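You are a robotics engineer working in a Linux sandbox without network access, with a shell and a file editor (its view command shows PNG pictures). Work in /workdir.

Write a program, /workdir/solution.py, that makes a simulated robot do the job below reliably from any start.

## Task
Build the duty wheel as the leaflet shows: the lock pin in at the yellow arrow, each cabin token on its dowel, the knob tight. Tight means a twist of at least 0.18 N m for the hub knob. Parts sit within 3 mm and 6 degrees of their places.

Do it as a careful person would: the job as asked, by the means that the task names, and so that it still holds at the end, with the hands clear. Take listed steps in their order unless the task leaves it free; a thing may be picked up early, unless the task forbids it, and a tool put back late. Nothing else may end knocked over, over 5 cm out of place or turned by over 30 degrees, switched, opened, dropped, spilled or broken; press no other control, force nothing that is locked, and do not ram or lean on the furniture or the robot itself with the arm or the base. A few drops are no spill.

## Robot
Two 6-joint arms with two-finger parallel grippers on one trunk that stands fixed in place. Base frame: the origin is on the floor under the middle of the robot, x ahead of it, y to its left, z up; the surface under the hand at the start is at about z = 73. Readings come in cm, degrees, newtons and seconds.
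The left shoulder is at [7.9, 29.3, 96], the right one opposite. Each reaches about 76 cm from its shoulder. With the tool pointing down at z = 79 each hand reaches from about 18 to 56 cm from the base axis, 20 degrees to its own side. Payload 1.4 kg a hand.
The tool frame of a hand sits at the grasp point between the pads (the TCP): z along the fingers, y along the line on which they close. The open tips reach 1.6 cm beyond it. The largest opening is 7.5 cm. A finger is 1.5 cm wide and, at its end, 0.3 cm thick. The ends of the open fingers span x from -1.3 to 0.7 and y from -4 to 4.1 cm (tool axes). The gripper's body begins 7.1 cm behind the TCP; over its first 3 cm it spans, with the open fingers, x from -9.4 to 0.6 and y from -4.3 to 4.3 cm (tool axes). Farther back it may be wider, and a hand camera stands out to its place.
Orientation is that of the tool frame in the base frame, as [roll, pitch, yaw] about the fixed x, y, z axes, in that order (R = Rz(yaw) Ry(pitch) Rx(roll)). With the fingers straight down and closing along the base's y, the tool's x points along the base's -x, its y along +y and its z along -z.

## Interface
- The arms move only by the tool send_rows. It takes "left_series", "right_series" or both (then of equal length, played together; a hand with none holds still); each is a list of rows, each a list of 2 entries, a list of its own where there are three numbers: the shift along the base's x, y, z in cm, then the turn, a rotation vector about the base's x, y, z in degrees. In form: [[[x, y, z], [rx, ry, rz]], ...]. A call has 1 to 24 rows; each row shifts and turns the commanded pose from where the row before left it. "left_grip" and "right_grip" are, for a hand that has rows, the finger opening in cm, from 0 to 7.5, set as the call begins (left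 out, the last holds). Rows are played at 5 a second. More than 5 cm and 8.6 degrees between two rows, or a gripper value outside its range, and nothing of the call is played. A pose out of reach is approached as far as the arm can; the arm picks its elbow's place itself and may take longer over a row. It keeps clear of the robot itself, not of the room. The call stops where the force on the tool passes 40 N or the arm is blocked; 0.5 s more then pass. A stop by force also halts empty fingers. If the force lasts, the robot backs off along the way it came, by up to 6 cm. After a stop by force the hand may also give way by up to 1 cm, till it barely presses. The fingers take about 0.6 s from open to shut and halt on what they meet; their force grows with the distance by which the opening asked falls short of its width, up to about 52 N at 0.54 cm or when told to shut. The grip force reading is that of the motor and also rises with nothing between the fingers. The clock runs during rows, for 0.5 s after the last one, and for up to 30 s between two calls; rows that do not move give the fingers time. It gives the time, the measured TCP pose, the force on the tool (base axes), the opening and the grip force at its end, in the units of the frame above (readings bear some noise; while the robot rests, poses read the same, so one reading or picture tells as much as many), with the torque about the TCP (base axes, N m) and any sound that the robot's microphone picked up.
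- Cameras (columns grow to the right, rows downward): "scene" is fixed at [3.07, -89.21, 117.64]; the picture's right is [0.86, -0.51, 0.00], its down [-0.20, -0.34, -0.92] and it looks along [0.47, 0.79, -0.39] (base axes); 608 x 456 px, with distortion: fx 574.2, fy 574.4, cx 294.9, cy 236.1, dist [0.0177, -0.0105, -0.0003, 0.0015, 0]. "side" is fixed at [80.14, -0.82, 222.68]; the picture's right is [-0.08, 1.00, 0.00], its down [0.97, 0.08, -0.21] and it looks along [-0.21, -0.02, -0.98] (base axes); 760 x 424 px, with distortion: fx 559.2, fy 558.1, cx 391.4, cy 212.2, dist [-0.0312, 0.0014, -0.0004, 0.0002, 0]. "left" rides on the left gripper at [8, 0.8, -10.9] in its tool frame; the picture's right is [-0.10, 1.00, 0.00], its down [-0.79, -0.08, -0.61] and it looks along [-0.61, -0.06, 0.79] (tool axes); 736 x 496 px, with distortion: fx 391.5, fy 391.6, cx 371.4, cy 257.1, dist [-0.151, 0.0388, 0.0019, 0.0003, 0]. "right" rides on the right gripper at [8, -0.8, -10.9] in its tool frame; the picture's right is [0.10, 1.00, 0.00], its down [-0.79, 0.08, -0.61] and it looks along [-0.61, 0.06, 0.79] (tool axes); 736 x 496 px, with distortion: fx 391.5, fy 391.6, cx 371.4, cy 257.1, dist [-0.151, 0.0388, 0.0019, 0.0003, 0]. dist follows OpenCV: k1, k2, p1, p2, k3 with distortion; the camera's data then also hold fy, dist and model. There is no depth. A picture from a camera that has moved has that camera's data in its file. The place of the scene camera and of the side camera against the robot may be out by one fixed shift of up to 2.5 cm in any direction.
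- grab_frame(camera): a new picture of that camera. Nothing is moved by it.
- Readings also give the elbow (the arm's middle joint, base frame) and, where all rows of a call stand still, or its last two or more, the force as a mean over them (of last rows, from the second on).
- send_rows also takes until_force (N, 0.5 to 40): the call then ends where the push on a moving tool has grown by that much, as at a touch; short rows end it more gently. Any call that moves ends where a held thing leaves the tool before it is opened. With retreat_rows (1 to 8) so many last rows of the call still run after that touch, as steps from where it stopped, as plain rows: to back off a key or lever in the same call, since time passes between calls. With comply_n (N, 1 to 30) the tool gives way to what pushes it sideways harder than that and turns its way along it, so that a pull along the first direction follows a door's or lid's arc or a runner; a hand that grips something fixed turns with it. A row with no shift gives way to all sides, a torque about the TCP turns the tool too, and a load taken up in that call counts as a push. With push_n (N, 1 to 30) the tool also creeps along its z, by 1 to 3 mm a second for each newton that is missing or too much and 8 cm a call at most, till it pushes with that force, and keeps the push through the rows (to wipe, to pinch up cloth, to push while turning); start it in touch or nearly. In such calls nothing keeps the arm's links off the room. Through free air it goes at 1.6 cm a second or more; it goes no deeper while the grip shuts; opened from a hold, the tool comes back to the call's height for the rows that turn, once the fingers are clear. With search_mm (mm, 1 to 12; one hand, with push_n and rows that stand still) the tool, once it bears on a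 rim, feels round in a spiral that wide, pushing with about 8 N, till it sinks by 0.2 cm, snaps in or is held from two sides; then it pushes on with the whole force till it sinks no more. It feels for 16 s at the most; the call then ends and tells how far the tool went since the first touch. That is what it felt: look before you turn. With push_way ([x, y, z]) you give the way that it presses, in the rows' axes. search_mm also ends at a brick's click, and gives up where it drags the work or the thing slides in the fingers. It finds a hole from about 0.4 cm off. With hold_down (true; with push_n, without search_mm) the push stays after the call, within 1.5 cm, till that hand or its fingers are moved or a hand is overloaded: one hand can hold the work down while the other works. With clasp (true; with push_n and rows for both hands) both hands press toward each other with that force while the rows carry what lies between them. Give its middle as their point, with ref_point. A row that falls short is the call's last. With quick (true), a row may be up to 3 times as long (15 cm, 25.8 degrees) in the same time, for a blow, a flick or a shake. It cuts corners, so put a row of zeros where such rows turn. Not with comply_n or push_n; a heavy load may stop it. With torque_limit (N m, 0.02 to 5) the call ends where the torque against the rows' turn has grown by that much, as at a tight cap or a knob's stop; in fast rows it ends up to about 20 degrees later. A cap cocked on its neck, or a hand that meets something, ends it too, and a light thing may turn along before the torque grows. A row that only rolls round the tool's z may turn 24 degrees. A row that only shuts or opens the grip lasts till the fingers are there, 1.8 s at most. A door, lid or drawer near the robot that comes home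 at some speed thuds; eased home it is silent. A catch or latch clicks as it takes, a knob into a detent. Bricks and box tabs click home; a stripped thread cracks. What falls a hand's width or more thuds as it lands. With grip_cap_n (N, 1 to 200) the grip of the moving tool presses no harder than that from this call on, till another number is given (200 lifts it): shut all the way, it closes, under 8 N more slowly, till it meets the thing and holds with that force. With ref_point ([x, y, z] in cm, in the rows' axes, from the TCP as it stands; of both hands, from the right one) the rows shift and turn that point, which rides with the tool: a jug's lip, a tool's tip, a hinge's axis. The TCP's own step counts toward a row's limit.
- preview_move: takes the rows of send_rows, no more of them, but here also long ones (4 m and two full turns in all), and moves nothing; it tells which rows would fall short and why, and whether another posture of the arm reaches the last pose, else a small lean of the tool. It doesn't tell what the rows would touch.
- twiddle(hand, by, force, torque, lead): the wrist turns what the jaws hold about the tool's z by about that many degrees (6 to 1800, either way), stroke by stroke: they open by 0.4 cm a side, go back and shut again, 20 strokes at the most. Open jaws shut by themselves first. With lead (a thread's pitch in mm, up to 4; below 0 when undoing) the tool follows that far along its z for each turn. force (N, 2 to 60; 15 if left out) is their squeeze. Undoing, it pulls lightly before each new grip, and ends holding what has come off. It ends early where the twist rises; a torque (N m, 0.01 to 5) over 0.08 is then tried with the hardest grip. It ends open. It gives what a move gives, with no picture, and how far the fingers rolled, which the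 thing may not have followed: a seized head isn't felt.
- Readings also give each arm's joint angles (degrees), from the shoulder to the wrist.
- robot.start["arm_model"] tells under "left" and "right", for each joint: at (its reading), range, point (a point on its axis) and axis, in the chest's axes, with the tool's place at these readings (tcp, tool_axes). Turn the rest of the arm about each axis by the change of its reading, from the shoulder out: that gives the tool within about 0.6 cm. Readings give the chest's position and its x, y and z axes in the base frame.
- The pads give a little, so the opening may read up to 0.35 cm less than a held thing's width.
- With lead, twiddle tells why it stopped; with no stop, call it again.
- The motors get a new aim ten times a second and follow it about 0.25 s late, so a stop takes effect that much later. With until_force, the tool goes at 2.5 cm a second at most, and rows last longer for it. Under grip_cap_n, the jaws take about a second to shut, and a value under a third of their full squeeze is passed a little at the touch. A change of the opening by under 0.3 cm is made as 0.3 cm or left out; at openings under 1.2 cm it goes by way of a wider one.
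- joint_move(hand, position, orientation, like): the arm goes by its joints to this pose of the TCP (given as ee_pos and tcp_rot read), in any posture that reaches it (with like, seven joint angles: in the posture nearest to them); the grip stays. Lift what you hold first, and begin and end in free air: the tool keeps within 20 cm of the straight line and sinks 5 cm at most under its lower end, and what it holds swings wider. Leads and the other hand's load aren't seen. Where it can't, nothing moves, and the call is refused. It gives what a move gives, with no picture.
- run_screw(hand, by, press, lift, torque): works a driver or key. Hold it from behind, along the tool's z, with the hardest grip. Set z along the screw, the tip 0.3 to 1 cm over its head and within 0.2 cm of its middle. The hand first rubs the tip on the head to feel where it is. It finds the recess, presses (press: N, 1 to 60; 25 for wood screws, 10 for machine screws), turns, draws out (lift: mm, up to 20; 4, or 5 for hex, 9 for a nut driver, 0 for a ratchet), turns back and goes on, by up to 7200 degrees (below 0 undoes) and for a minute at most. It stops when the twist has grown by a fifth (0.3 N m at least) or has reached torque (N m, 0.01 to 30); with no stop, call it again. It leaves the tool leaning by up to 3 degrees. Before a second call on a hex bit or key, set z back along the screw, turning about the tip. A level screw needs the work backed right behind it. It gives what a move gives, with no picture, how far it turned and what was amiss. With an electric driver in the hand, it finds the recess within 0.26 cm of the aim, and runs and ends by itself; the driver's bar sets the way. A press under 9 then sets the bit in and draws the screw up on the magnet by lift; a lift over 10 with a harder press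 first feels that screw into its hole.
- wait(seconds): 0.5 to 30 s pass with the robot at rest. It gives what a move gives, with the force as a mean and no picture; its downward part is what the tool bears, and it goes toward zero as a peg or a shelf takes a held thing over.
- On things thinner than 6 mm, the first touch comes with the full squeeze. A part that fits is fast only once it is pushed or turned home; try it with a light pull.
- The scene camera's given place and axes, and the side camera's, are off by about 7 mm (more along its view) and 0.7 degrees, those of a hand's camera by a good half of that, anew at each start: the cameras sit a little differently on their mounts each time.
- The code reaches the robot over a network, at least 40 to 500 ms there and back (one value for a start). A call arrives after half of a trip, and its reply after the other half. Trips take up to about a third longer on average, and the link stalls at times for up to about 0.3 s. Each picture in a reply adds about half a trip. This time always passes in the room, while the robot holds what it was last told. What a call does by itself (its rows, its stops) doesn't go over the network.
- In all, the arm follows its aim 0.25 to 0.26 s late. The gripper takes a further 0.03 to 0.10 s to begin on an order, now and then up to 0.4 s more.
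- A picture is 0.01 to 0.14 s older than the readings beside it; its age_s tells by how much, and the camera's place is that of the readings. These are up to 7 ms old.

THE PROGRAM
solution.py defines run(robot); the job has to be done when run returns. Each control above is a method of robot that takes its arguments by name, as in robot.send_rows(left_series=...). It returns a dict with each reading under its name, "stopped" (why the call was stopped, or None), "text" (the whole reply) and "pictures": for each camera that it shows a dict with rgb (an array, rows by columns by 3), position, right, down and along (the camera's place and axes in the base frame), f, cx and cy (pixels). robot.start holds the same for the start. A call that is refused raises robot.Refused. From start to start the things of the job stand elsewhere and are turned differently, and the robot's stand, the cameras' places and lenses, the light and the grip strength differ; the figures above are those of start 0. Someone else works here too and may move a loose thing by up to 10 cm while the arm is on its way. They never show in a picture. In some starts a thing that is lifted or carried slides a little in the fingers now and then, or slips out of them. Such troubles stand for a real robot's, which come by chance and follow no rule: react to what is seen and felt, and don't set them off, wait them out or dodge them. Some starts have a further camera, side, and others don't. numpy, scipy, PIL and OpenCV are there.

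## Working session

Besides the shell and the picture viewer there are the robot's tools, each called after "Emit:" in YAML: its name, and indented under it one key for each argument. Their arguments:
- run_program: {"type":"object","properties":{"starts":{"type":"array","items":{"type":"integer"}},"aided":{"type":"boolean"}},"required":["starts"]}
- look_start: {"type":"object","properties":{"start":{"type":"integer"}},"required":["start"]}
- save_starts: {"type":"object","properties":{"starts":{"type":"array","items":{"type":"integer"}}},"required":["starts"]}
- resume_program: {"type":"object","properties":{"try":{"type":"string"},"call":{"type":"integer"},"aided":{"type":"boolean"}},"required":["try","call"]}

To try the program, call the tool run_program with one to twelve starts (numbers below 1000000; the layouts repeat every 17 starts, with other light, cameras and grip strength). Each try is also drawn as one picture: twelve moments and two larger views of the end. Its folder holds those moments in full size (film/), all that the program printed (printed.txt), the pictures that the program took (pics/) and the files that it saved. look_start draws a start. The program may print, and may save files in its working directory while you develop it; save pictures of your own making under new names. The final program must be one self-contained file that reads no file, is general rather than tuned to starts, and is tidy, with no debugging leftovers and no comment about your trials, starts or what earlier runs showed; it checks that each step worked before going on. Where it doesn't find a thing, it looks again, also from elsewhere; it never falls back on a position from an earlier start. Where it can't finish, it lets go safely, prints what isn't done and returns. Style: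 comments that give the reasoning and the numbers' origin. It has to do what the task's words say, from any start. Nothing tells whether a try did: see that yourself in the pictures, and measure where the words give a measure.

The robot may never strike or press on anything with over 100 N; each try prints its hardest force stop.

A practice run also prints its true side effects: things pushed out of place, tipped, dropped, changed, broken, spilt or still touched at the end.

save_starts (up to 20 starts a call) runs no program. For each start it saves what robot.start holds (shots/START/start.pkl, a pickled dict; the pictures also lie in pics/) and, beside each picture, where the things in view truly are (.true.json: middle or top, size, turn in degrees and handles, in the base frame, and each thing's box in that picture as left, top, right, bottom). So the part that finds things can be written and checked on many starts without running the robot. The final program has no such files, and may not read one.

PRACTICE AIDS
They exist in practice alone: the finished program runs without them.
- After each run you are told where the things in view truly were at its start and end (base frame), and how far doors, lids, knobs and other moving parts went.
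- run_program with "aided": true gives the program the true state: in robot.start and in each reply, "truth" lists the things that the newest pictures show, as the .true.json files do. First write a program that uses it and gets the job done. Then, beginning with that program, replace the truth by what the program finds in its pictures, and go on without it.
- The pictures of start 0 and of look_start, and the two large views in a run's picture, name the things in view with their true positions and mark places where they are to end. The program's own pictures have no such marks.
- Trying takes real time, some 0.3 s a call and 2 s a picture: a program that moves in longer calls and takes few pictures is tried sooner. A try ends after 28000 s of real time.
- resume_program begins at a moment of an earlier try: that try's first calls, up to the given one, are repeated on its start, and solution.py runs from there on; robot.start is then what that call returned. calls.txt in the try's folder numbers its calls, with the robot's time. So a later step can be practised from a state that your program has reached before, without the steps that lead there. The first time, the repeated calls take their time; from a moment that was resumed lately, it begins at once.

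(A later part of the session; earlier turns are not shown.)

```bash
cd /workdir && cat src/80_work.py; cat w/e4.py w/harness.py w/build.sh
```

```text
class Job(Table):
    """Picking parts up and putting them on the wheel."""

    def __init__(self, robot):
        super().__init__(robot)
        self.grasp = None  # the one in use
        self.failures = []  # name, hand and pitch of grasps that came to nothing

    # ---- planning

    def grasps(self, name):
        """All grasps of a part with their costs: upright is best, and what failed once is tried last."""
        for hand, pitch in itertools.product(self.hands, PITCHES):
            failed = sum(entry[:2] == (name, hand.side) and abs(entry[2] - pitch) < 6 for entry in self.failures)
            yield abs(pitch) / 30 + failed, Grasp(hand, name, pitch)

    def routes(self, name, start, end):
        """Cost, grasp and the two yaws of each way to take a part from one place to another."""
        solids = self.solids(name)
        for cost, grasp in self.grasps(name):
            takes = grasp.stances(start, solids, grasp.opening, grasp.rise)
            puts = grasp.stances(end, solids, grasp.width + 1.1, ENTRY[name] - SEAT[name] + 2) if takes else []
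            for (take, take_yaw), (put, put_yaw) in itertools.product(takes, puts):
                yield cost + take + put, grasp, take_yaw, put_yaw

    def plan(self, name):
        """The best route to the part's seat, or else to a clear spot from which there is a good one.

        Returns the route and that spot, or None for both where the part is beyond the fingers' reach.
        """
        start, seat = self.loose[name], self.board.at(self.seat(name))

        def cost(route):
            # The disc is best turned to the arrow on its way; what is left has to be turned on the stud.
            return route[0] + (name == "disc") * abs(wrap(start.yaw + route[3] - route[2] - self.board.yaw)) / 60

        def best(a, b):
            return min(self.routes(name, a, b), key=cost, default=(np.inf,))

        direct = best(start.place, seat)
        options = [(direct[0], direct, None)]
        if direct[0] > 4.5:
            for spot in self.clear_spots(name):
                first = best(start.place, spot)
                if first[0] < np.inf:
                    options.append((0.5 * first[0] + best(spot, seat)[0] + 2.5, first, spot))
        total, route, spot = min(options, key=lambda option: option[0])
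        return (route, spot) if total < np.inf else (None, None)

    def above(self, grasp, point, place, axes, rise):
        """Joints for a pose so high over a place, drawn back toward the shoulder as far as reach demands."""
        back = rot_z(bearing(grasp.hand.side, place)) @ [-1, 0, 0]
        for distance in np.arange(0, 8, 0.5):
            q = grasp.hand.joints_for(point, place + rise * UP + distance * back, axes)
            if q is not None:
                return q
        raise Trouble(f"there is no room to move over the {grasp.name}")

    # ---- taking and leaving

    def lift(self, grasp, straight, rise):
        """Go straight up until clear, then on to the whole rise."""
        hand = grasp.hand
        place, axes = hand.pose.at(grasp.foot), hand.pose.axes
        path = [hand.reach(grasp.foot, place + height * UP, axes) for height in np.arange(0.3, straight + 0.5, 0.8)]
        end = self.above(grasp, grasp.foot, place, axes, max(rise, straight + 1))
        hand.follow(path + joint_path(hand.side, path[-1], end)[1:])

    def sight(self, view, name, leeway):
        """A loose part where it was last seen, give or take the leeway."""
        guess = self.loose[name]
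        if name == "disc":
            pose = fit_disc(view, guess, (leeway, leeway, 0.2, 0.4, 0.4, 4))
            pose.score = pose.share
        else:
            pose = fit_part(view, guess, name, leeway, (20, 12, 7, 4, 2.5, 2))
        keep(f"{name} {pose.score:.2f}", view, pose)
        if pose.score < 0.42:  # the hand's own shadow costs a dark part up to half its score
            del self.loose[name]
            raise Trouble(f"the {name} is not where it was")
        self.loose[name] = pose
        return pose

    def approach(self, grasp, yaw, opening):
        """Come over a part and look at it; False if it or a neighbour has been moved since the plan was made."""
        hand, name = grasp.hand, grasp.name
        self.give_way_to(hand)
        self.travel(hand, self.above(grasp, grasp.foot, self.loose[name].place, grasp.axes(yaw), 6.5), opening)
        before = dict(self.loose)
        view = hand.look()
        self.refresh(view)
        part = self.sight(view, name, 1.0)
        trace("far", part.place, part.score)
        return all(norm(pose.place - before[other].place) < 2 for other, pose in self.loose.items()
                   if norm(pose.place - part.place) < 18)

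    def pick(self, grasp, yaw):
        hand, name, axes = grasp.hand, grasp.name, grasp.axes(yaw)
        part = self.loose[name]
        for _ in range(3):
            for height in (0.7, 0):
                hand.lower(grasp.foot, part.place + height * UP, axes, grasp.rise - height, learn=height > 0)
                part = self.sight(hand.look(), name, 0.4)
                miss = (part.place - hand.pose.at(grasp.foot)) @ rot_z(yaw)
                trace("near", part.place, part.score, "miss", miss + height * UP)
            if (np.abs(miss) < [0.3, 0.35, 0.2]).all():
                break
        if (np.abs(miss) > [0.5, 0.6, 0.4]).any():
            raise Trouble(f"the fingers do not get round the {name}")
        hand.grip(0, 5, grip_cap_n=45)
        trace("grip", hand.opening, hand.reply[hand.side + "_grasp_force"])
        if not -0.45 < hand.opening - grasp.width < 0.2:  # the pads give up to 0.35 cm
            raise Trouble(f"the fingers missed the {name}")
        grasp.held = hand.pose.inverse() * part
        grasp.held.place[1] = 0
        del self.loose[name]
        self.lift(grasp, 3 if name == "pin" else 1.5, 6)

    def release(self, grasp):
        """Take the push off first, or the hand would spring on as it lets go."""
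        grasp.hand.grip(None, 2)
        grasp.hand.grip(grasp.width + 1.1, 4)
        grasp.held = None
        self.lift(grasp, grasp.rise - 1, 6)

    def carry(self, grasp, place, yaw, rise):
        load = grasp.held.at(lathe(PROFILE[grasp.name] + SHANK * (grasp.name == "pin"), count=24))
        self.travel(grasp.hand, self.above(grasp, grasp.held.place, place, grasp.axes(yaw), rise), load=load)

    def see_held(self, grasp, view):
        """Measure how the part sits in the fingers; returns its pose in this view."""
        guess, name = view.tool * grasp.held, grasp.name
        if grasp.hand.opening < grasp.width - 0.6:
            raise Trouble(f"the {name} has slipped out")
        if name == "disc":
            pose = fit_disc(view, guess, [0.3] * 3 + [2, 2, 3])
        else:
            pose = fit(view, guess, lambda pose: part_marks(view, pose, name), [0.2] * 3 + [1.5] * 3, (14, 9, 6, 4, 2.5, 2))
        keep(f"held {pose.share:.2f} {pose.count}", view, pose)
        grasp.held = view.tool.inverse() * pose
        trace("  held", grasp.held.place - grasp.foot, "up", turn_of(turn_onto(grasp.axes(0).T @ UP, grasp.held.axes[:, 2]))[:2], pose.share, pose.count)
        return pose

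    def set_down(self, grasp, spot, yaw):
        hand, name = grasp.hand, grasp.name
        self.carry(grasp, spot, yaw, 5)
        view = hand.look()
        part = self.see_held(grasp, view)
        axes = turn_onto(part.axes[:, 2], UP) @ view.tool.axes
        hand.lower(grasp.held.place, spot + 0.7 * UP, axes, 1.8, learn=True)
        hand.lower(grasp.held.place, spot, axes, 2.5, 0.3)
        self.loose[name] = Pose([*hand.pose.at(grasp.held.place)[:2], TABLE], rot_z((hand.pose * grasp.held).yaw))
        self.release(grasp)
        self.sight(hand.look(), name, 0.5)

    def draw_near(self, name):
        """Drag a part that the fingers cannot get round, with their shut tips pressed on its top."""
        part, radius = self.loose[name], PROFILE[name][-1][0]
        hand = min(self.hands, key=lambda hand: norm(part.place - SHOULDER[hand.side]))
        yaw = bearing(hand.side, part.place)
        grasp, tip = Grasp(hand, name, 47), FINGER[3] * [1, 0, 1]
        inward, axes = rot_z(yaw) @ [-1, 0, 0], grasp.axes(yaw)
        self.give_way_to(hand)
        self.travel(hand, self.above(grasp, tip, part.place + 3 * inward, axes, 7), grasp.opening)
        top = self.sight(hand.look(), name, 1.0).place + HEIGHT[name] * UP
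        places = [top + inward * distance for distance in np.arange(0.8, radius - 0.3, 0.2)]
        place = next((place for place in places if hand.joints_for(tip, place, axes) is not None), None)
        if place is None or name == "pin":
            raise Trouble(f"the {name} is out of reach")
        hand.grip(0, 4, grip_cap_n=20)
        hand.lower(tip, place + 0.7 * UP, axes, 1.8, learn=True)
        hand.lower(tip, place, axes, 2.5, 1.0)  # the arm gives 3 N for each centimetre
        hand.follow([hand.reach(tip, place - UP + distance * inward, axes) for distance in 4 * eased(8)])
        self.loose[name] = Pose(part.place + 3.5 * inward, part.axes)
        self.lift(grasp, 1, 6)

    # ---- putting on

    def aim(self, grasp, wheel=None):
        """One look at part and wheel: the wheel's pose, the part's height on it, and tool axes that set it upright."""
        view = grasp.hand.look()
        part = self.see_held(grasp, view)
        if wheel is None:
            wheel = self.locate(view, grown(silhouette(view, part, PROFILE[grasp.name]), 4))
        trace("  at", (wheel.local(part.place) - self.seat(grasp.name)) @ wheel.axes.T, "lean", angle_between(part.axes[:, 2], wheel.axes[:, 2]),
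              "wheel", wheel.place, wheel.lean, wheel.share, wheel.count, "F", grasp.hand.reply[grasp.hand.side + "_ft_force"])
        return wheel, wheel.local(part.place)[2], turn_onto(part.axes[:, 2], wheel.axes[:, 2]) @ view.tool.axes

    def enter(self, grasp, yaw, known=None):
        """Try the way down in the air, then go down it; a part that lands on the rim only rests there lightly."""
        hand, name = grasp.hand, grasp.name
        entry = np.r_[self.seat(name)[:2], ENTRY[name]]
        self.carry(grasp, self.board.at(entry), yaw, 2.8)
        wheel, height, axes = self.aim(grasp, known)
        for shift in TRIES:
            hand.lower(grasp.held.place, wheel.at(entry + 0.7 * UP + shift), axes, 1.8, learn=True)
            wheel, height, axes = self.aim(grasp, known)
            hand.lower(grasp.held.place, wheel.at(entry + shift), axes, 2.5, 1.0)
            wheel, height, axes = self.aim(grasp, known)
            if height < ENTRY[name] - 0.4 or name == "knob":
                return wheel, height, axes
            trace("MISSED")
        raise Trouble(f"the {name} did not go in")

    def put_on(self, grasp, yaw, known=None):
        """Enter the part and press it home, rocking it where it catches on the stud's step or a hole's rim."""
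        hand, name = grasp.hand, grasp.name
        wheel, height, axes = self.enter(grasp, yaw, known)
        middle, last, stuck = self.seat(name) * [1, 1, 0], np.inf, 0
        while height > SEAT[name] + 0.3:
            if height < last - 0.25:
                goal = max(height - (1.2 if height > STEP - 0.4 else 4), SEAT[name] - 0.4)
                hand.slide(grasp.held.place, wheel.at(middle + goal * UP), axes, step=0.7)
            elif stuck < 5:
                stuck += 1
                trace("ROCK")
                place, across = wheel.at(middle + (height - 0.8 - 0.2 * stuck) * UP), rot_z(50 * stuck) * 0.3
                hand.follow([hand.reach(grasp.held.place, place + across @ way, axes) for way in ROCKING])
            else:
                raise Trouble(f"the {name} does not go home")
            last = height
            wheel, height, axes = self.aim(grasp, known)
        turned = wrap((hand.pose * grasp.held).yaw - wheel.yaw)
        self.release(grasp)
        return turned

    def check(self, view, name):
        wheel = self.locate(view)
        part = fit_part(view, wheel * Pose(self.seat(name)), name, 0.3)
        keep(f"done {part.score:.2f}", view, part)
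        trace("done", (wheel.local(part.place) - self.seat(name)) @ wheel.axes.T, part.score, "ray", (part.place - view.place) / norm(part.place - view.place))

    # ---- the disc

    def measure_disc(self, view):
        """Fit board and disc each by itself, to learn how the disc is turned on its stud."""
        covered = self.hidden_by_parts(view, self.board)
        disc = fit_disc(view, self.board * self.disc, (0.5, 0.5, 0.3, 0.5, 0.5, 3), covered)
        board = fit(view, self.board, lambda pose: board_marks(view, pose), [0.6, 0.6, 0.25, 0.4, 0.4, 1.5], (14, 9, 6, 4, 2.5, 2),
                    np.maximum(covered, grown(silhouette(view, disc, PROFILE["disc"]), 4)))
        keep("disc", view, disc, board)
        seen = board.inverse() * disc
        trace("disc", seen.place, seen.yaw, seen.lean, disc.share, disc.count, board.share, board.count, board.spread)
        if min(disc.share, board.share) < 0.6 or norm(seen.place - SEAT["disc"] * UP) > 0.6:
            raise Trouble("the disc is not down on its stud")
        self.board = Pose([*board.place[:2], BOARD_TOP], rot_z(board.yaw))
        self.disc = Pose(SEAT["disc"] * UP, rot_z(seen.yaw))
        return disc

    def twisting_stance(self, name):
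        """The grasp that can turn a part on the stud through the widest angle, and its least and greatest yaw."""
        place, solids = self.board.at(self.seat(name)), self.solids(name)
        options = []
        for cost, grasp in self.grasps(name):
            yaws = sorted(yaw for cost, yaw in grasp.stances(place, solids, grasp.opening, grasp.rise) if cost < 2.4)
            for run in np.split(yaws, np.flatnonzero(np.diff(yaws) > 11) + 1):
                if len(run) > 2:
                    options.append((min(run[-1] - run[0], 150) - 30 * cost, grasp, run[0], run[-1]))
        if not options:
            raise Trouble(f"no hand can turn the {name}")
        return max(options, key=lambda option: option[0])[1:]

    def turn_disc(self):
        grasp, low, high = self.twisting_stance("disc")
        hand = grasp.hand
        self.give_way_to(hand)
        for _ in range(8):
            by = float(np.clip(-self.disc.yaw, low - high, high - low))
            yaw = (low + high - by) / 2
            place = self.board.at(self.seat("disc"))
            self.travel(hand, self.above(grasp, grasp.foot, place, grasp.axes(yaw), 7), grasp.opening, but="disc")
            disc = self.measure_disc(hand.look())
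            if abs(self.disc.yaw) < 0.7:
                return
            by = float(np.clip(-self.disc.yaw, low - high, high - low))
            hand.lower(grasp.foot, disc.place + 0.2 * UP, grasp.axes(yaw), 4.2, learn=True)
            hand.grip(0, 5, grip_cap_n=20)
            start = hand.pose
            hand.slide(grasp.foot, start.at(grasp.foot), rot_z(by) @ start.axes, spin_step=5)
            turned = turn_of(hand.pose.axes @ start.axes.T)[2]
            trace("turned", by, turned)
            self.disc = Pose(self.disc.place, rot_z(turned) @ self.disc.axes)
            self.release(grasp)
        raise Trouble("the red hole does not come to the arrow")

    # ---- the steps in their order

    def step(self, name):
        """Take the part one step toward its seat."""
        route, spot = self.plan(name)
        if route is None:
            trace("=====", name, "DRAG")
            return self.draw_near(name)
        cost, grasp, take_yaw, put_yaw = route
        self.grasp, hand, known = grasp, grasp.hand, None
        trace("=====", name, cost, hand.side, grasp.pitch, take_yaw, put_yaw, spot)
        if name == "disc" and spot is None:
            # The disc will hide the board from this hand's camera, so the way down is tried without it.
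            self.give_way_to(hand)
            place = self.board.at([0, 0, ENTRY[name] + 0.7])
            self.travel(hand, self.above(grasp, grasp.foot, place, grasp.axes(put_yaw), 2), grasp.opening)
            hand.lower(grasp.foot, place, grasp.axes(put_yaw), 1.8, learn=True)
            known = self.locate(hand.look())
        if not self.approach(grasp, take_yaw, grasp.opening):
            return
        self.pick(grasp, take_yaw)
        if spot is not None:
            return self.set_down(grasp, spot, put_yaw)
        if name == "knob":
            self.enter(grasp, put_yaw)
            self.built.append(name)
            return
        turned = self.put_on(grasp, put_yaw, known)
        self.built.append(name)
        view = hand.look()
        if name == "disc":
            self.disc = Pose(SEAT[name] * UP, rot_z(turned))
            self.measure_disc(view)
            self.turn_disc()
        else:
            self.check(view, name)
            if name == "pin":
                self.measure_disc(view)

    def recover(self, name):
        hand = self.grasp.hand
        self.failures.append((name, hand.side, self.grasp.pitch))
        if self.grasp.held is not None and hand.opening > self.grasp.width - 0.6:
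            raise Trouble("still holding")
        self.grasp.held = None
        hand.grip(self.grasp.opening)
        if hand.pose.at(TIP)[2] < 80:
            self.lift(self.grasp, 2, 6)
        if hand.astray:
            self.park(hand)
            hand.regain()

    def add(self, name):
        near = None
        for _ in range(6):
            if name not in self.loose:
                self.search(name, near)
            near = self.loose[name].place
            try:
                self.step(name)
            except Trouble as trouble:
                trace("TROUBLE", trouble)
                if name in self.built:
                    raise
                if self.grasp.held is not None:
                    near = self.grasp.hand.pose.at(self.grasp.foot)
                self.recover(name)
            if name in self.built:
                return
        raise Trouble(f"the {name} is not on")


# Sideways shifts (cm) of the tries to enter a part.  Its chamfer takes up 0.14, so rings 0.17 apart leave no gap.
TRIES = [rot_z(angle) @ [radius, 0, 0] for radius, angles in
         ((0, (0, 0)), (0.17, (0, 180, 60, 240, 120, 300)), (0.34, range(0, 360, 40))) for angle in angles]
ROCKING = [np.array([x, y, 0]) for x, y in ((0, 0), (1, 0), (1, 0), (0, 0), (-1, 0), (-1, 0), (0, 0),
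                                            (0, 1), (0, 1), (0, 0), (0, -1), (0, -1), (0, 0))]


@guarded
def run(robot):
    job=Job(robot); job.survey()
    trace({n:p.place for n,p in job.loose.items()})
    for name in ORDER:
        job.grasp=None; checkpoint(job,name)
        try: job.add(name)
        except Trouble as e: trace('GIVE UP',e); return


# ======== development harness
import pickle, os, sys, time, traceback
np.set_printoptions(precision=2, suppress=True, linewidth=200)
class Proxy:
    calls=0; t=0; log=None; pics=0
    def __init__(s,robot): Proxy.robot=robot; s.start=robot.start; s.Refused=robot.Refused
    def __getattr__(s,n):
        if n.startswith('__'): raise AttributeError(n)
        f=getattr(Proxy.robot,n)
        def call(**k):
            r=f(**k); Proxy.calls+=1; Proxy.t=r.get('t',Proxy.t)
            if n=='grab_frame': Proxy.pics+=1
            if r.get('truth'): TRUTH.update({t['name']:t for t in r['truth']})
            return r
        return call
    def __reduce__(s): return (_proxy,())
TRUTH={}
def _proxy(): return Proxy.me
def trace(*a):
    if Proxy.log is None: Proxy.log=open('trace.txt','w')
    f=lambda x: f'{x:.2f}' if isinstance(x,(float,np.floating)) else str(x)
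    print(f'[{Proxy.calls} {Proxy.t:.0f}s]',*map(f,a),file=Proxy.log,flush=True)
def keep(tag,v,*poses):
    if Proxy.log is None: return
    os.makedirs('dbg',exist_ok=True)
    if not hasattr(v,'dbg'):
        v.dbg=np.ascontiguousarray(np.uint8(v.rgb.clip(0,255))[:,:,::-1]); v.tag=f'{Proxy.calls:04d}'
        cs,_=cv2.findContours(np.uint8(v.hidden>.5),cv2.RETR_LIST,cv2.CHAIN_APPROX_NONE); cv2.drawContours(v.dbg,cs,-1,(0,200,200),1)
        pickle.dump(dict(pic=v.picture,place=v.place,axes=v.axes,tool=(v.tool.place,v.tool.axes),hidden=np.packbits(v.hidden>.5),gain=v.gain),open(f'dbg/{v.tag}.pkl','wb')) if SAVE_RAW else None
    for q in poses:
        if q is None or not hasattr(q,'rows'): continue
        for r,m in zip(q.rows,q.miss):
            x,y=np.int32(r[3:5]+.5); cv2.rectangle(v.dbg,(int(x),int(y)),(int(x)+1,int(y)),(0,255,0) if r[7] and abs(m)<1.2 else (0,0,255) if r[7] else (255,0,0),-1)
    v.txt=getattr(v,'txt',0)+1; cv2.putText(v.dbg,f'{v.tag} {tag}',(5,495-14*v.txt),0,.45,(255,255,255))
    cv2.imwrite(f'dbg/{v.tag}.jpg',v.dbg,[cv2.IMWRITE_JPEG_QUALITY,93])
SAVE_RAW=True
def checkpoint(job,tag):
    for h in job.hands: h.reply={k:v for k,v in h.reply.items() if k not in('pictures','truth')}
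    def dump(o):
        if isinstance(o,Pose): return ('P',o.place,o.axes)
        if isinstance(o,(Hand,Solid,Grasp)): return ('O',type(o).__name__,{k:dump(v) for k,v in o.__dict__.items() if k!='robot' and k!='hand'})
        if isinstance(o,dict): return {k:dump(v) for k,v in o.items()}
        if isinstance(o,list): return [dump(v) for v in o]
        return o
    pickle.dump((Proxy.calls,dump({k:v for k,v in job.__dict__.items() if k!='robot'})),open(f'state_{tag}.pkl','wb')); trace('CHECKPOINT',tag)
def restore(cls,robot,path):
    def load(o):
        if isinstance(o,tuple) and len(o)==3 and isinstance(o[0],str) and o[0]=='P': return Pose(o[1],o[2])
        if isinstance(o,tuple) and len(o)==3 and isinstance(o[0],str) and o[0]=='O':
            x=object.__new__(globals()[o[1]]); x.__dict__.update(load(o[2]))
            if o[1]=='Hand': x.robot=robot
            return x
        if isinstance(o,dict): return {k:load(v) for k,v in o.items()}
        if isinstance(o,list): return [load(v) for v in o]
        return o
    Proxy.calls,d=pickle.load(open(path,'rb')); job=cls(robot) if robot is not None and False else object.__new__(cls)
    job.__dict__.update(load(d)); job.robot=robot
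    return job
def guarded(f):
    def run(robot):
        robot=Proxy.me=Proxy(robot)
        try: f(robot)
        except Exception as e:
            trace('CRASH',traceback.format_exc()); print('CRASH',e)
    return run
#!/bin/bash
# usage: build.sh [dev file]  -> solution.py (with harness) ; always writes w/sol.py
cd /workdir
cat src/[0-9]*.py w/harness.py > w/sol.py
if [ -n "$1" ]; then cat w/sol.py "$@" > solution.py; fi
python -m py_compile w/sol.py solution.py
```

```bash
cd /workdir && cat src/20_view.py src/30_things.py src/50_calibrate.py
```

```text
# ----------------------------------------------------------------- pictures

# The table in cells of half a centimetre; rows run along y, columns along x.
CELL = 0.5
GRID = np.stack(np.meshgrid(np.arange(10, 100, CELL), np.arange(-75, 75, CELL), [0.0]), -1)[:, :, 0]


class View:
    """A picture with the pose of its camera; the colours are balanced on the table's."""

    def __init__(self, picture, place, axes, gain=1.0, hidden=None):
        self.place, self.axes = place, axes
        self.focal = np.array([picture["f"], picture.get("fy", picture["f"])])
        self.middle = np.array([picture["cx"], picture["cy"]])
        self.dist = np.array(picture.get("dist", [0] * 5), float)
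        # The slight blur takes out most of the grain and leaves edges where they are.
        self.rgb = cv2.GaussianBlur(np.float32(picture["rgb"] * gain), (0, 0), 0.7)
        self.hidden = np.zeros(self.rgb.shape[:2], np.float32) if hidden is None else hidden
        self.masks = {}

    def project(self, points):
        c = (np.asarray(points, float) - self.place) @ self.axes
        depth = np.maximum(c[..., 2], 1e-3)
        x, y = np.clip(c[..., 0] / depth, -3, 3), np.clip(c[..., 1] / depth, -3, 3)
        r = np.minimum(x * x + y * y, 3)
        k1, k2, p1, p2 = self.dist[:4]
        g = 1 + k1 * r + k2 * r * r
        return np.stack([x * g + 2 * p1 * x * y + p2 * (r + 2 * x * x),
                         y * g + 2 * p2 * x * y + p1 * (r + 2 * y * y)], -1) * self.focal + self.middle

    def on_level(self, pixel, z):
        """Where a pixel's ray meets the level z; None if it does not."""
        lens = np.array([[self.focal[0], 0, self.middle[0]], [0, self.focal[1], self.middle[1]], [0, 0, 1]])
        flat = cv2.undistortPointsIter(np.array([[pixel]], float), lens, self.dist, None, None, (3, 30, 1e-8))
        ray = self.axes @ np.r_[flat.ravel(), 1]
        return self.place + ray * (z - self.place[2]) / ray[2] if ray[2] < -0.05 else None

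    def sees(self, points):
        pixels = self.project(points)
        height, width = self.hidden.shape
        inside = ((pixels > 4) & (pixels < [width - 5, height - 5])).all(-1)
        ahead = (np.asarray(points) - self.place) @ self.axes[:, 2] > 3
        return inside & ahead & (sample(self.hidden, pixels) < 0.5)

    def mask(self, colour):
        if colour not in self.masks:
            self.masks[colour] = np.float32(COLOURS[colour](*self.channels()))
        return self.masks[colour]

    def contrast(self, colour):
        if (colour,) not in self.masks:
            self.masks[(colour,)] = sum(share * channel for share, channel in zip(CONTRAST[colour], self.channels()))
        return self.masks[(colour,)]

    def channels(self):
        """Red over green, blue over green and brightness, as logarithms."""
        if "channels" not in self.masks:
            r, g, b = cv2.split(np.log(self.rgb + 10))
            self.masks["channels"] = (r - g, b - g, (r + g + b) / 3)
        return self.masks["channels"]

    def lightness(self, channel=0):
        """Logarithm of one channel: its steps are the same in light and in shade."""
        if channel not in self.masks:
            self.masks[channel] = np.log(self.rgb[..., channel] + 20)
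        return self.masks[channel]

    def plan(self, image, z):
        """The image as seen from straight above on the level z, and which cells are in view."""
        cells = GRID + z * UP
        return sample(image, self.project(cells)), self.sees(cells)


# The table is scaled to this colour.  The classes are drawn round the clusters that the
# materials then form in View.channels, with room for shade and glare.
TABLE_RGB = np.array([125.0, 100.0, 65.0])
COLOURS = {
    "red": lambda r, b, y: (r > 0.45) & (r + b > 0.27) & (b < 0.05),
    "orange": lambda r, b, y: (b < -0.75) & (r > np.minimum(0.45 - 0.14 * b, 0.66)) & (r < 1) & (y > 3.5),
    "yellow": lambda r, b, y: (b < -0.8) & (r < 0.38) & (r > 0),
    "green": lambda r, b, y: (r < -0.08) & (b < -0.42),
    "blue": lambda r, b, y: (b > 0.15) & (r < 0.1),
    "purple": lambda r, b, y: (b > 0.12) & (r > 0.22),
    "brass": lambda r, b, y: (b < -0.72) & (r > 0.25) & (r < 0.7),
    "black": lambda r, b, y: (r > -0.04) & (r < 0.42) & (b < 0.1) & ((b > -0.4) | (y < 3.6))
                             & (y < 4.12 + 1.5 * np.maximum(b + 0.28, 0)),
    "board": lambda r, b, y: (r < -0.05) & (b > -0.4) & (b < 0) & (y < 4.8),
    "cream": lambda r, b, y: (r > -0.1) & (r < 0.26) & (b > -0.34) & (b < -0.14) & (y > 4.5),
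    "paper": lambda r, b, y: (np.abs(r) < 0.2) & (b > -0.22) & (y > 4.75),
    "table": lambda r, b, y: (r > 0.08) & (r < 0.36) & (b < -0.32) & (b > -0.6) & (y > 4.1),
}
# Mixtures of the same channels that are higher on a part than on table, board or disc, shaded or not.
CONTRAST = {"red": (1, 0.3, 0), "orange": (0.5, -0.7, 0), "yellow": (0, -1, 0), "green": (-0.8, -0.5, 0),
            "blue": (-0.4, 0.9, 0), "purple": (0.4, 0.9, 0), "brass": (0, -0.8, -0.5), "black": (0.5, 0.3, -1)}


def sample(image, pixels):
    flat = np.float32(pixels).reshape(-1, 2)
    padded = np.resize(flat, (len(flat) // 1024 + 1, 1024, 2))  # remap wants a map of modest sides
    values = cv2.remap(image, padded, None, cv2.INTER_LINEAR, borderMode=cv2.BORDER_REPLICATE)
    return values.reshape((-1,) + image.shape[2:])[:len(flat)].reshape(pixels.shape[:-1] + image.shape[2:])


def find_edges(view, key, pixels, normals, reach, floor):
    """How far along each normal the key image falls by more than floor, to a fraction of a pixel."""
    t = np.arange(-reach - 1, reach + 1.01, 0.5)
    profile = sample(key, pixels[:, None] + normals[:, None] * t[:, None])
    fall, t = profile[:, :-4] - profile[:, 4:], t[2:-2]
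    # A near edge that is clear enough beats a stronger one farther off.
    best = (np.minimum(fall, 4 * floor + 0.2 * fall) * np.exp(-0.5 * (t / reach) ** 2)).argmax(1)
    offset, found = t[best], fall[np.arange(len(best)), best] > floor
    s = np.arange(-2.5, 2.51, 0.5)
    between = s[1:] - 0.25
    for _ in range(2):  # the middle of the colour change, which no threshold biases
        colours = sample(view.rgb, pixels[:, None] + normals[:, None] * (offset[:, None] + s)[..., None])
        change = (np.diff(colours, axis=1) * (colours[:, 8] - colours[:, 2])[:, None]).sum(-1)
        weight = np.maximum(change, 0) ** 2 * np.exp(-0.5 * (between / 1.8) ** 2) + 1e-9
        offset = offset + weight @ between / weight.sum(1)
    return offset, found & (np.abs(offset) < reach + 1)


class Marks:
    """Points on a thing's edges, in its own frame, and the image in which those edges show.

    Seen from the camera, the key image is high on the left of the tangents.
    """

    def __init__(self, points, tangents, key, floor, weight=1.0):
        self.points, self.tangents, self.key, self.floor, self.weight = points, tangents, key, floor, weight

    def moved(self, pose):
        return Marks(pose.at(self.points), self.tangents @ pose.axes.T, self.key, self.floor, self.weight)

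    def without(self, view, pose, hidden):
        shown = sample(hidden, view.project(pose.at(self.points))) < 0.5
        return Marks(self.points[shown], self.tangents[shown], self.key, self.floor, self.weight)


class Pose:
    """Where a thing stands; after a fit also which share of its edges were found, and how well."""

    def __init__(self, place, axes=np.eye(3)):
        self.place, self.axes = np.array(place, float), axes
        self.share, self.count, self.spread = 0.0, 0, np.full(6, np.inf)

    def at(self, points):
        return np.asarray(points, float) @ self.axes.T + self.place

    def local(self, points):
        return (np.asarray(points, float) - self.place) @ self.axes

    def __mul__(self, other):
        return Pose(self.at(other.place), self.axes @ other.axes)

    def inverse(self):
        return Pose(-self.place @ self.axes, self.axes.T)

    @property
    def yaw(self):
        return heading(self.axes[:, 0])

    @property
    def lean(self):
        return angle_between(self.axes[:, 2], UP)


def match_edges(view, pose, marks, reach, covered):
    """For each visible mark: its point, the edge found for it, the normal there and a weight."""
    rows = []
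    for m in marks:
        world = pose.at(m.points)
        shown = view.sees(world)
        if covered is not None:
            shown &= sample(covered, view.project(world)) < 0.5
        if not shown.any():
            continue
        pixels = view.project(world[shown])
        along = view.project(world[shown] + 0.01 * m.tangents[shown] @ pose.axes.T) - pixels
        normals = along[:, ::-1] * [-1, 1] / (np.linalg.norm(along, axis=1, keepdims=True) + 1e-12)
        offset, found = find_edges(view, m.key, pixels, normals, reach, m.floor)
        rows.append(np.c_[m.points[shown], pixels + normals * offset[:, None], normals, found * m.weight])
    return np.vstack(rows) if rows else np.zeros((0, 8))


def fit(view, guess, marks_for, leeway, reaches, covered=None):
    """Move a model until its marks lie on the picture's edges.

    leeway is how far the guess may be out: three shifts in cm, three turns in degrees.
    Edges are sought within each of the reaches (pixels) in turn.
    """
    pose = Pose(guess.place, guess.axes)
    prior = 1 / np.array(leeway, float) ** 2
    for reach in reaches:
        rows = match_edges(view, pose, marks_for(pose), reach, covered)
        if len(rows) < 6:
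            return Pose(guess.place, guess.axes)
        points, targets, normals, weights = rows[:, :3], rows[:, 3:5], rows[:, 5:7], rows[:, 7]
        for _ in range(4):
            world = pose.at(points)
            pixels = view.project(world)
            miss = ((targets - pixels) * normals).sum(1)
            slope = np.stack([((view.project(world + e) - pixels) * normals).sum(1) * 1000
                              for e in np.eye(3) / 1000], 1)
            slope = np.c_[slope, np.radians(np.cross(world - pose.place, slope))]
            # Edges more than half the reach off are most likely another thing's.
            w = weights / (1 + (2 * miss / reach) ** 2) ** 2 / (reach / 4) ** 2
            stiffness = slope.T @ (slope * w[:, None]) + np.diag(prior)
            back = np.r_[guess.place - pose.place, turn_of(guess.axes @ pose.axes.T)]
            step = np.linalg.solve(stiffness, slope.T @ (w * miss) + prior * back)
            pose.place, pose.axes = pose.place + step[:3], turn(step[3:]) @ pose.axes
    good = (weights > 0) & (np.abs(miss) < 1.5)
    pose.count, pose.share = int(good.sum()), float(good.mean())
    pose.spread = np.sqrt(np.diag(np.linalg.inv(stiffness)))
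    pose.rows, pose.miss = rows, miss
    return pose


def line(a, b, count):
    a, b = np.array(a, float), np.array(b, float)
    return a + np.outer((np.arange(count) + 0.5) / count, b - a), np.tile((b - a) / norm(b - a), (count, 1))


def circle(radius, z, count, middle=(0, 0)):
    a = np.arange(count) * 2 * np.pi / count
    return (np.c_[middle[0] + radius * np.cos(a), middle[1] + radius * np.sin(a), np.full(count, z)],
            np.c_[-np.sin(a), np.cos(a), np.zeros(count)])


def joined(pieces):
    return np.vstack([p[0] for p in pieces]), np.vstack([p[1] for p in pieces])


def lathe(profile, middle=(0, 0), count=72):
    """Points on a round thing with this profile of (radius, height)."""
    return np.vstack([circle(radius, z, count, middle)[0] for radius, z in profile])


def outline(view, pose, profile, middle=(0, 0), spacing=4.0):
    """Points and tangents, some pixels apart, on the outline of a convex round thing."""
    points = lathe(profile, middle)
    c = (pose.at(points) - view.place) @ view.axes
    flat = c[:, :2] / np.maximum(c[:, 2:], 0.5) * view.focal
    hull = cv2.convexHull(np.float32(flat), clockwise=True, returnPoints=False).ravel()
    hull = np.r_[hull, hull[0]]
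    run = np.r_[0, np.cumsum(np.linalg.norm(np.diff(flat[hull], axis=0), axis=1))]
    at = np.linspace(0, run[-1], int(np.clip(run[-1] / spacing, 16, 160)), endpoint=False)
    piece = np.searchsorted(run, at, side="right") - 1
    start, way = points[hull[piece]], points[hull[piece + 1]] - points[hull[piece]]
    part = (at - run[piece]) / (run[piece + 1] - run[piece])
    return start + way * part[:, None], way / np.linalg.norm(way, axis=1, keepdims=True)


def paint(view, canvas, points):
    """Fill the convex shape of these points into a mask."""
    if ((points - view.place) @ view.axes[:, 2]).max() > 1:
        cv2.fillConvexPoly(canvas, cv2.convexHull(np.int32(view.project(points).round())), 1)
    return canvas


def grown(mask, pixels):
    return cv2.dilate(mask, cv2.getStructuringElement(cv2.MORPH_ELLIPSE, (2 * pixels + 1,) * 2))


# ------------------------------------------------------------------- things
# All sizes (cm) are measured from hand-camera pictures.  Round parts are given as
# profiles of (radius, height above their foot).

TOKENS = ["blue", "yellow", "red", "green", "purple", "orange"]  # leaflet: clockwise from the arrow
PROFILE = {name: [(2.08, 0), (2.08, 1.47), (2.05, 1.5)] for name in TOKENS}
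PROFILE.update(spacer=[(2.5, 0), (2.5, 0.9)], collar=[(1.38, 0), (1.38, 0.8)],
               knob=[(1.7, 0), (1.7, 1.6), (1.2, 2.2)], pin=[(0.9, 2.6), (0.9, 5.2), (0.6, 5.5)],
               disc=[(10, 0), (10, 0.8)])
HEIGHT = {**{name: profile[-1][1] for name, profile in PROFILE.items()}, "disc": 2.4}
COLOUR = {**{name: name for name in TOKENS},
          "spacer": "black", "knob": "black", "collar": "brass", "pin": "red", "disc": "cream"}
HUB = [(1.6, 0.8), (1.6, 2.4)]
DOWEL = [(0.4, 0.8), (0.4, 1.58), (0.3, 1.68)]
SHANK = [(0.45, 0), (0.45, 2.6)]
BORE = 0.54
BOARD_TOP = TABLE + 1.4  # the board is 1.2 thick and stands on pads
# The board's frame has its origin on its top face and y toward the arrow; in the
# disc's frame y points to the red hole, so the two agree once the disc is locked.
STUD = [(0.5, 0), (0.5, 5.05)]
LOCK = np.array([0, 8.6, 0.0])


def dowel_of(token):
    return rot_z(-30 - 60 * TOKENS.index(token)) @ [0, 6.6, 0]


def board_marks(view, pose, rim_only=False):
    """The board's outline, its five ticks, its arrow and its six holes."""
    eye, key = pose.local(view.place), view.lightness(0)
    marks = []
    for quarter in map(rot_z, range(0, 360, 90)):
        # On a side that faces the camera the outline is the foot, which shadows blur.
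        near = (eye @ quarter)[1] > 15
        marks.append(Marks(*line(quarter @ [-14.5, 15, -1.2 * near], quarter @ [14.5, 15, -1.2 * near], 40),
                           key, 0.1, 0.3 if near else 1.0))
    if rim_only:
        return marks
    printed = []
    for sixth in map(rot_z, range(60, 360, 60)):
        printed += [line(sixth @ [0.1, 10.4, 0], sixth @ [0.1, 14.45, 0], 11),
                    line(sixth @ [-0.1, 14.45, 0], sixth @ [-0.1, 10.4, 0], 11),
                    line(sixth @ [0.03, 14.6, 0], sixth @ [-0.03, 14.6, 0], 3),
                    line(sixth @ [-0.03, 10.26, 0], sixth @ [0.03, 10.26, 0], 3)]
    arrow = np.array([[0, 10.42, 0], [1.8, 14.38, 0], [-1.8, 14.38, 0]])
    for a, b in zip(arrow, np.roll(arrow, -1, 0)):
        printed.append(line(0.9 * a + 0.1 * b, 0.1 * a + 0.9 * b, 12))
    holes = [circle(0.6, 0, 10, (rot_z(a) @ LOCK)[:2]) for a in range(0, 360, 60)]
    return marks + [Marks(*joined(printed), key, 0.1), Marks(*joined(holes), -key, 0.1, 0.3)]


def disc_marks(view, pose, rim_only=False):
    """The cream face's rim, then the red ring, hub and dowels, which are all warmer in colour."""
    marks = [Marks(*circle(10, 0.8, 150), view.lightness(2), 0.12)]
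    if rim_only:
        return marks
    warmth = view.lightness(0) - view.lightness(2)
    wood = [outline(view, pose, HUB)] + [outline(view, pose, DOWEL, dowel_of(name)[:2]) for name in TOKENS]
    return marks + [Marks(*circle(1.04, 0.8, 24, LOCK[:2]), warmth, 0.2), Marks(*joined(wood), warmth, 0.08),
                    Marks(*circle(BORE, 2.4, 16), -view.lightness(0), 0.2)]


def part_marks(view, pose, name):
    """The outline of a small part, found where its colour ends."""
    colour = COLOUR[name]
    return [Marks(*outline(view, pose, PROFILE[name], spacing=2.5), view.contrast(colour), 0.13)]


def find_board(view):
    """Rough pose of the board, up to quarter turns, as the best fitting dark green square."""
    green, seen = view.plan(view.mask("board"), BOARD_TOP)
    evidence = np.float32((2 * green - 1) * seen)
    steps = np.arange(-24, 24.1, CELL)
    cells = np.stack(np.meshgrid(steps, steps, [0.0]), -1)[:, :, 0]
    best = (0, None)
    for yaw in range(0, 90, 3):
        extent = np.abs(cells @ rot_z(yaw)).max(-1)
        # The middle counts for nothing, because the disc may lie there.
        template = (extent < 15) * (np.linalg.norm(cells, axis=-1) > 10.5) - 1.0 * (extent > 15) * (extent < 17)
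        _, score, _, (column, row) = cv2.minMaxLoc(cv2.filter2D(evidence, -1, np.float32(template),
                                                                borderType=cv2.BORDER_CONSTANT))
        if score > best[0]:
            best = (score, Pose(GRID[row, column] + BOARD_TOP * UP, rot_z(yaw)))
    return best[1] if best[0] * CELL ** 2 > 150 else None  # a whole board scores about 700 cm^2


def fit_board(view, guess, covered=None):
    """Exact pose of the board from a guess that is good to some 2 cm and 5 degrees."""
    rough = fit(view, guess, lambda pose: board_marks(view, pose, True), [2, 2, 1.5, 3, 3, 4], (30, 18, 10), covered)
    return fit(view, rough, lambda pose: board_marks(view, pose), [2, 2, 1.5, 3, 3, 4], (10, 7, 4, 2.5, 2), covered)


def search_board(view, covered=None):
    """Exact pose of the board with no guess; the arrow and ticks tell the four quarter turns apart."""
    rough = find_board(view)
    if rough is None:
        return None
    fits = [fit_board(view, Pose(rough.place, rot_z(a) @ rough.axes), covered) for a in range(0, 360, 90)]
    best = max(fits, key=lambda pose: pose.count + 200 * arrow_share(view, pose))
    return best if best.share > 0.6 else None


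def arrow_share(view, pose):
    inside = pose.at([[x, y, 0] for x in (-0.4, 0, 0.4) for y in (12.2, 13, 13.8)])
    return float((sample(view.mask("yellow"), view.project(inside)) * view.sees(inside)).mean())


def silhouette(view, pose, profile, middle=(0, 0)):
    return paint(view, np.zeros_like(view.hidden), pose.at(lathe(profile, middle, 24)))


def likeness(view, pose, name):
    """From 0 to 1: how well the part's colour fills its outline and stops there."""
    inside = silhouette(view, pose, PROFILE[name])
    band = grown(inside, 5) - grown(inside, 2)
    free, colour = 1 - view.hidden, view.mask(COLOUR[name])
    whole = view.sees(pose.at(lathe(PROFILE[name], count=24))).mean()
    if whole < 0.5 or not (band * free).any():
        return 0.0
    filled = (colour * inside * free).sum() / max((inside * free).sum(), 1)
    spilt = (colour * band * free).sum() / (band * free).sum()
    return float(min(filled / 0.6, 1) * (1 - 0.6 * spilt) * pose.share * min(whole / 0.8, 1))  # lettering takes up to 40 %


def fit_part(view, guess, name, leeway=1.0, reaches=(8, 5, 3, 2)):
    """A part that stands upright on a level which the arm knows to 2 mm."""
    pose = fit(view, guess, lambda pose: part_marks(view, pose, name), [leeway, leeway, 0.2, 0.3, 0.3, 1], reaches)
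    pose.score = likeness(view, pose, name)
    return pose


def spot_parts(view, name, level=TABLE):
    """All patches that could be this part standing on that level, best first."""
    mask = np.uint8(view.mask(COLOUR[name]) * (1 - view.hidden))
    mask = cv2.morphologyEx(cv2.morphologyEx(mask, cv2.MORPH_OPEN, np.ones((2, 2))), cv2.MORPH_CLOSE, np.ones((5, 5)))
    _, _, stats, middles = cv2.connectedComponentsWithStats(mask)
    height = (PROFILE[name][0][1] + PROFILE[name][-1][1]) / 2
    found = []
    for area, middle in zip(stats[1:, cv2.CC_STAT_AREA], middles[1:]):
        place = view.on_level(middle, level + height) if area > 40 else None
        if place is not None and on_table(place):
            guess = Pose(place - height * UP)
            if 0.3 < area / max(silhouette(view, guess, PROFILE[name]).sum(), 1) < 2.2:
                found.append(fit_part(view, guess, name))
    return sorted(found, key=lambda pose: -pose.score)


def on_table(place):
    """Within the stretch that the arms can work on."""
    return 14 < place[0] < 88 and abs(place[1]) < 66


def fit_disc(view, guess, leeway=(2, 2, 0.3, 0.5, 0.5, 5), covered=None):
    rough = fit(view, guess, lambda pose: disc_marks(view, pose, True), leeway, (25, 12, 6), covered)
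    return fit(view, rough, lambda pose: disc_marks(view, pose), leeway, (8, 5, 3, 2), covered)


def spot_disc(view, level=TABLE):
    """The disc as a cream circle, turned to where its rim shows the red ring."""
    cream, seen = view.plan(view.mask("cream"), level + 0.8)
    steps = np.arange(-13, 13.1, CELL)
    radius = np.hypot(*np.meshgrid(steps, steps))
    template = np.float32(1.0 * (radius < 10) - 1.0 * (radius > 10) * (radius < 13))
    match = cv2.filter2D(np.float32((2 * cream - 1) * seen), -1, template, borderType=cv2.BORDER_CONSTANT)
    _, score, _, (column, row) = cv2.minMaxLoc(match)
    if score * CELL ** 2 < 230:  # a whole disc scores about 500 cm^2
        return None
    rough = fit(view, Pose(GRID[row, column] + level * UP), lambda pose: disc_marks(view, pose, True),
                [2, 2, 0.3, 0.5, 0.5, 1], (20, 10, 5, 3))
    ring = circle(0.82, 0.8, 16, LOCK[:2])[0]
    yaws = np.arange(0, 360, 1.5)
    redness = [sample(view.mask("red"), view.project(rough.at(ring @ rot_z(a).T))).mean() for a in yaws]
    if max(redness) < 0.3:
        return None
    pose = fit_disc(view, Pose(rough.place, rough.axes @ rot_z(yaws[np.argmax(redness)])))
    pose.score = pose.share
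    return pose


# -------------------------------------------------------------- calibration

PARK = {"left": np.array([10.0, 0, 100, 70, 0, 0]), "right": np.array([-15.0, 0, 100, 70, 0, 0])}
# Views of the board that spread over reach, height and wrist angle: distance, yaw, pitch.
BOARD_VIEWS = [(36, 0, 10), (31, 50, 0), (26, 0, -5), (31, -50, 0), (26, -20, 28), (36, 15, 35)]


def bearing(side, place):
    return heading(np.asarray(place)[:2] - SHOULDER[side][:2])


def viewpoint(hand, target, distance, yaw=0.0, pitch=0.0):
    """Joints that show a target in the picture's upper half, clear of the fingers.

    yaw counts from the target's bearing.  Both angles give way until the pose is in reach.
    """
    sight = hand.lens_place + distance * (rot_y(-18) @ UP)
    choices = sorted(itertools.product(range(0, 61, 10), range(-30, 51, 5)), key=lambda c: c[0] + 1.5 * abs(c[1]))
    for less, more in choices:
        axes = tool_axes(bearing(hand.side, target) + np.sign(yaw) * max(abs(yaw) - less, 0), pitch + more)
        q = hand.joints_for(sight, np.asarray(target, float), axes)
        # The fingertips stay 4 cm above the stud, and the camera in front of the robot's deck.
        if q is not None and pitch + more < 52:
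            tool = Pose(*forward(hand.side, q))
            if tool.at(TIP)[2] > 83.5 and tool.at(hand.lens_place)[0] > 19:
                return q
    return None


def calibrate(hands, sightings):
    """Find each joint's offset, each camera's turn on its mount and the board's pose.

    A sighting is a hand, its readings and the board's pose in its tool frame.  The board is
    level and of known height, and all sightings of both hands have to agree on where it is.
    """
    hand, read, seen = sightings[0]
    first = Pose(*forward(hand.side, read + hand.offsets)) * seen

    def board_of(x):
        return Pose([*(first.place[:2] + x[:2]), BOARD_TOP], rot_z(first.yaw + x[2]))

    def misses(x):
        board, rows = board_of(x), []
        for hand, read, seen in sightings:
            own = x[3:].reshape(-1, 9)[hands.index(hand)]
            place, axes = forward(hand.side, read + own[:6])
            true_axes = board.axes @ seen.axes.T
            rows.append(np.r_[board.place - true_axes @ seen.place - place,
                              turn_of(true_axes @ (axes @ turn(own[6:])).T)])
        # A sighting is good to 1 mm and 0.2 degrees; joints are out by up to 3 degrees, cameras by 0.5.
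        return np.r_[(rows / np.array([0.1] * 3 + [0.2] * 3)).ravel(),
                     (x[3:].reshape(-1, 9) / ([3.0] * 6 + [0.5] * 3)).ravel()]

    x = least_squares(misses, np.zeros(3 + 9 * len(hands))).x
    solved = least_squares(misses, x, loss="soft_l1")
    for hand, own in zip(hands, solved.x[3:].reshape(-1, 9)):
        hand.offsets = own[:6]
        hand.lens_place, hand.lens_axes = turn(own[6:]) @ hand.lens_place, turn(own[6:]) @ hand.lens_axes
    return board_of(solved.x), solved.fun[:6 * len(sightings)].reshape(-1, 6)


def fixed_view(picture):
    """The view of a camera that stands in the room; good to some centimetres only."""
    u, _, vt = np.linalg.svd(np.c_[picture["right"], picture["down"], picture["along"]])
    view = View(picture, np.array(picture["position"], float), u @ vt)
    view.rgb *= table_gain(view)
    return view
```

Emit:
run_program:
  starts: [4,7]

```text
start 4: the program ran to its end; ended at 417 s after 237 calls; force stops 0; side effects: duty heron is still touched; picture: runs/020_start4/film.png
truly, at the start (base frame, cm): duty board middle [52.5, -11.0, 76.2], turned -90.0 degrees; spacer ring middle [62.3, 9.9, 73.4], turned 177.0 degrees; brass collar middle [41.1, 20.0, 73.4], turned -9.0 degrees; dowel disc middle [35.2, -45.3, 74.2], turned 116.0 degrees; lock pin middle [68.7, -30.3, 75.7], turned -55.0 degrees; blue cabin token middle [24.9, 11.3, 73.7], turned 95.0 degrees; yellow cabin token middle [48.6, 9.6, 73.7], turned 76.0 degrees; red cabin token middle [41.5, 33.3, 73.7], turned -17.0 degrees; green cabin token middle [32.9, 4.5, 73.7], turned 46.0 degrees; purple cabin token middle [62.1, 27.6, 73.7], turned 92.0 degrees; orange cabin token middle [55.5, 9.4, 73.7], turned -101.0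 degrees; hub knob middle [57.0, 20.6, 74.1], turned 128.0 degrees; pin holder middle [62.5, -33.0, 74.6], turned -90.0 degrees
truly, at the end (base frame, cm): duty board middle [52.5, -11.0, 76.2], turned -90.0 degrees; spacer ring middle [52.5, -10.9, 74.9], turned 167.0 degrees; brass collar middle [41.1, 20.0, 73.4], turned -9.0 degrees; dowel disc middle [52.5, -11.0, 76.5], turned -91.0 degrees; lock pin middle [61.1, -11.1, 76.3], turned -36.0 degrees; blue cabin token middle [58.2, -14.4, 76.9], turned 34.0 degrees; yellow cabin token middle [52.4, -17.5, 77.1], turned 46.0 degrees; red cabin token middle [46.7, -14.2, 77.0], turned -71.0 degrees; green cabin token middle [46.9, -7.5, 76.8], turned 21.0 degrees; purple cabin token middle [52.7, -4.4, 77.4], turned 58.0 degrees; orange cabin token middle [55.5, 9.4, 73.7], turned -101.0 degrees; hub knob middle [57.0, 20.6, 74.1], turned 128.0 degrees; leaflet middle [81.9, -9.3, 86.3], turned -89.0 degrees; pin holder middle [62.5, -33.0, 74.6], turned -90.0 degrees

start 7: the program ran to its end; ended at 252 s after 139 calls; force stops 0; side effects: duty pin is still touched; picture: runs/020_start7/film.png
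truly, at the start (base frame, cm): duty board middle [47.7, 5.2, 76.2], turned -1.0 degrees; spacer ring middle [61.4, 30.1, 73.4], turned 75.0 degrees; brass collar middle [40.0, 27.4, 73.4], turned 3.0 degrees; dowel disc middle [27.6, -29.8, 74.2], turned 31.0 degrees; lock pin middle [56.9, -17.4, 75.7], turned 80.0 degrees; blue cabin token middle [39.1, 38.2, 73.7], turned -91.0 degrees; yellow cabin token middle [47.3, 26.2, 73.7], turned -97.0 degrees; red cabin token middle [37.9, 46.9, 73.7], turned 121.0 degrees; green cabin token middle [26.4, 23.6, 73.7], turned -66.0 degrees; purple cabin token middle [49.1, 49.1, 73.7], turned -73.0 degrees; orange cabin token middle [51.1, 37.4, 73.7], turned -102.0 degrees; hub knob middle [56.5, 45.4, 74.1], turned 49.0 degrees; pin holder middle [62.5, -18.0, 74.6], turned -90.0 degrees
truly, at the end (base frame, cm): duty board middle [47.7, 5.2, 76.2], turned -1.0 degrees; spacer ring middle [47.8, 5.2, 74.9], turned 44.0 degrees; brass collar middle [40.0, 27.4, 73.4], turned 3.0 degrees; dowel disc middle [47.7, 5.2, 76.6], turned -1.0 degrees; lock pin middle [47.8, 13.8, 76.0], turned 113.0 degrees; blue cabin token middle [39.1, 38.2, 73.7], turned -91.0 degrees; yellow cabin token middle [47.3, 26.2, 73.7], turned -97.0 degrees; red cabin token middle [37.9, 46.9, 73.7], turned 121.0 degrees; green cabin token middle [26.4, 23.6, 73.7], turned -66.0 degrees; purple cabin token middle [49.1, 49.1, 73.7], turned -73.0 degrees; orange cabin token middle [51.1, 37.4, 73.7], turned -102.0 degrees; hub knob middle [56.5, 45.4, 74.1], turned 49.0 degrees; leaflet middle [82.1, 9.9, 86.3], turned -92.0 degrees; pin holder middle [62.5, -18.0, 74.6], turned -90.0 degrees
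```

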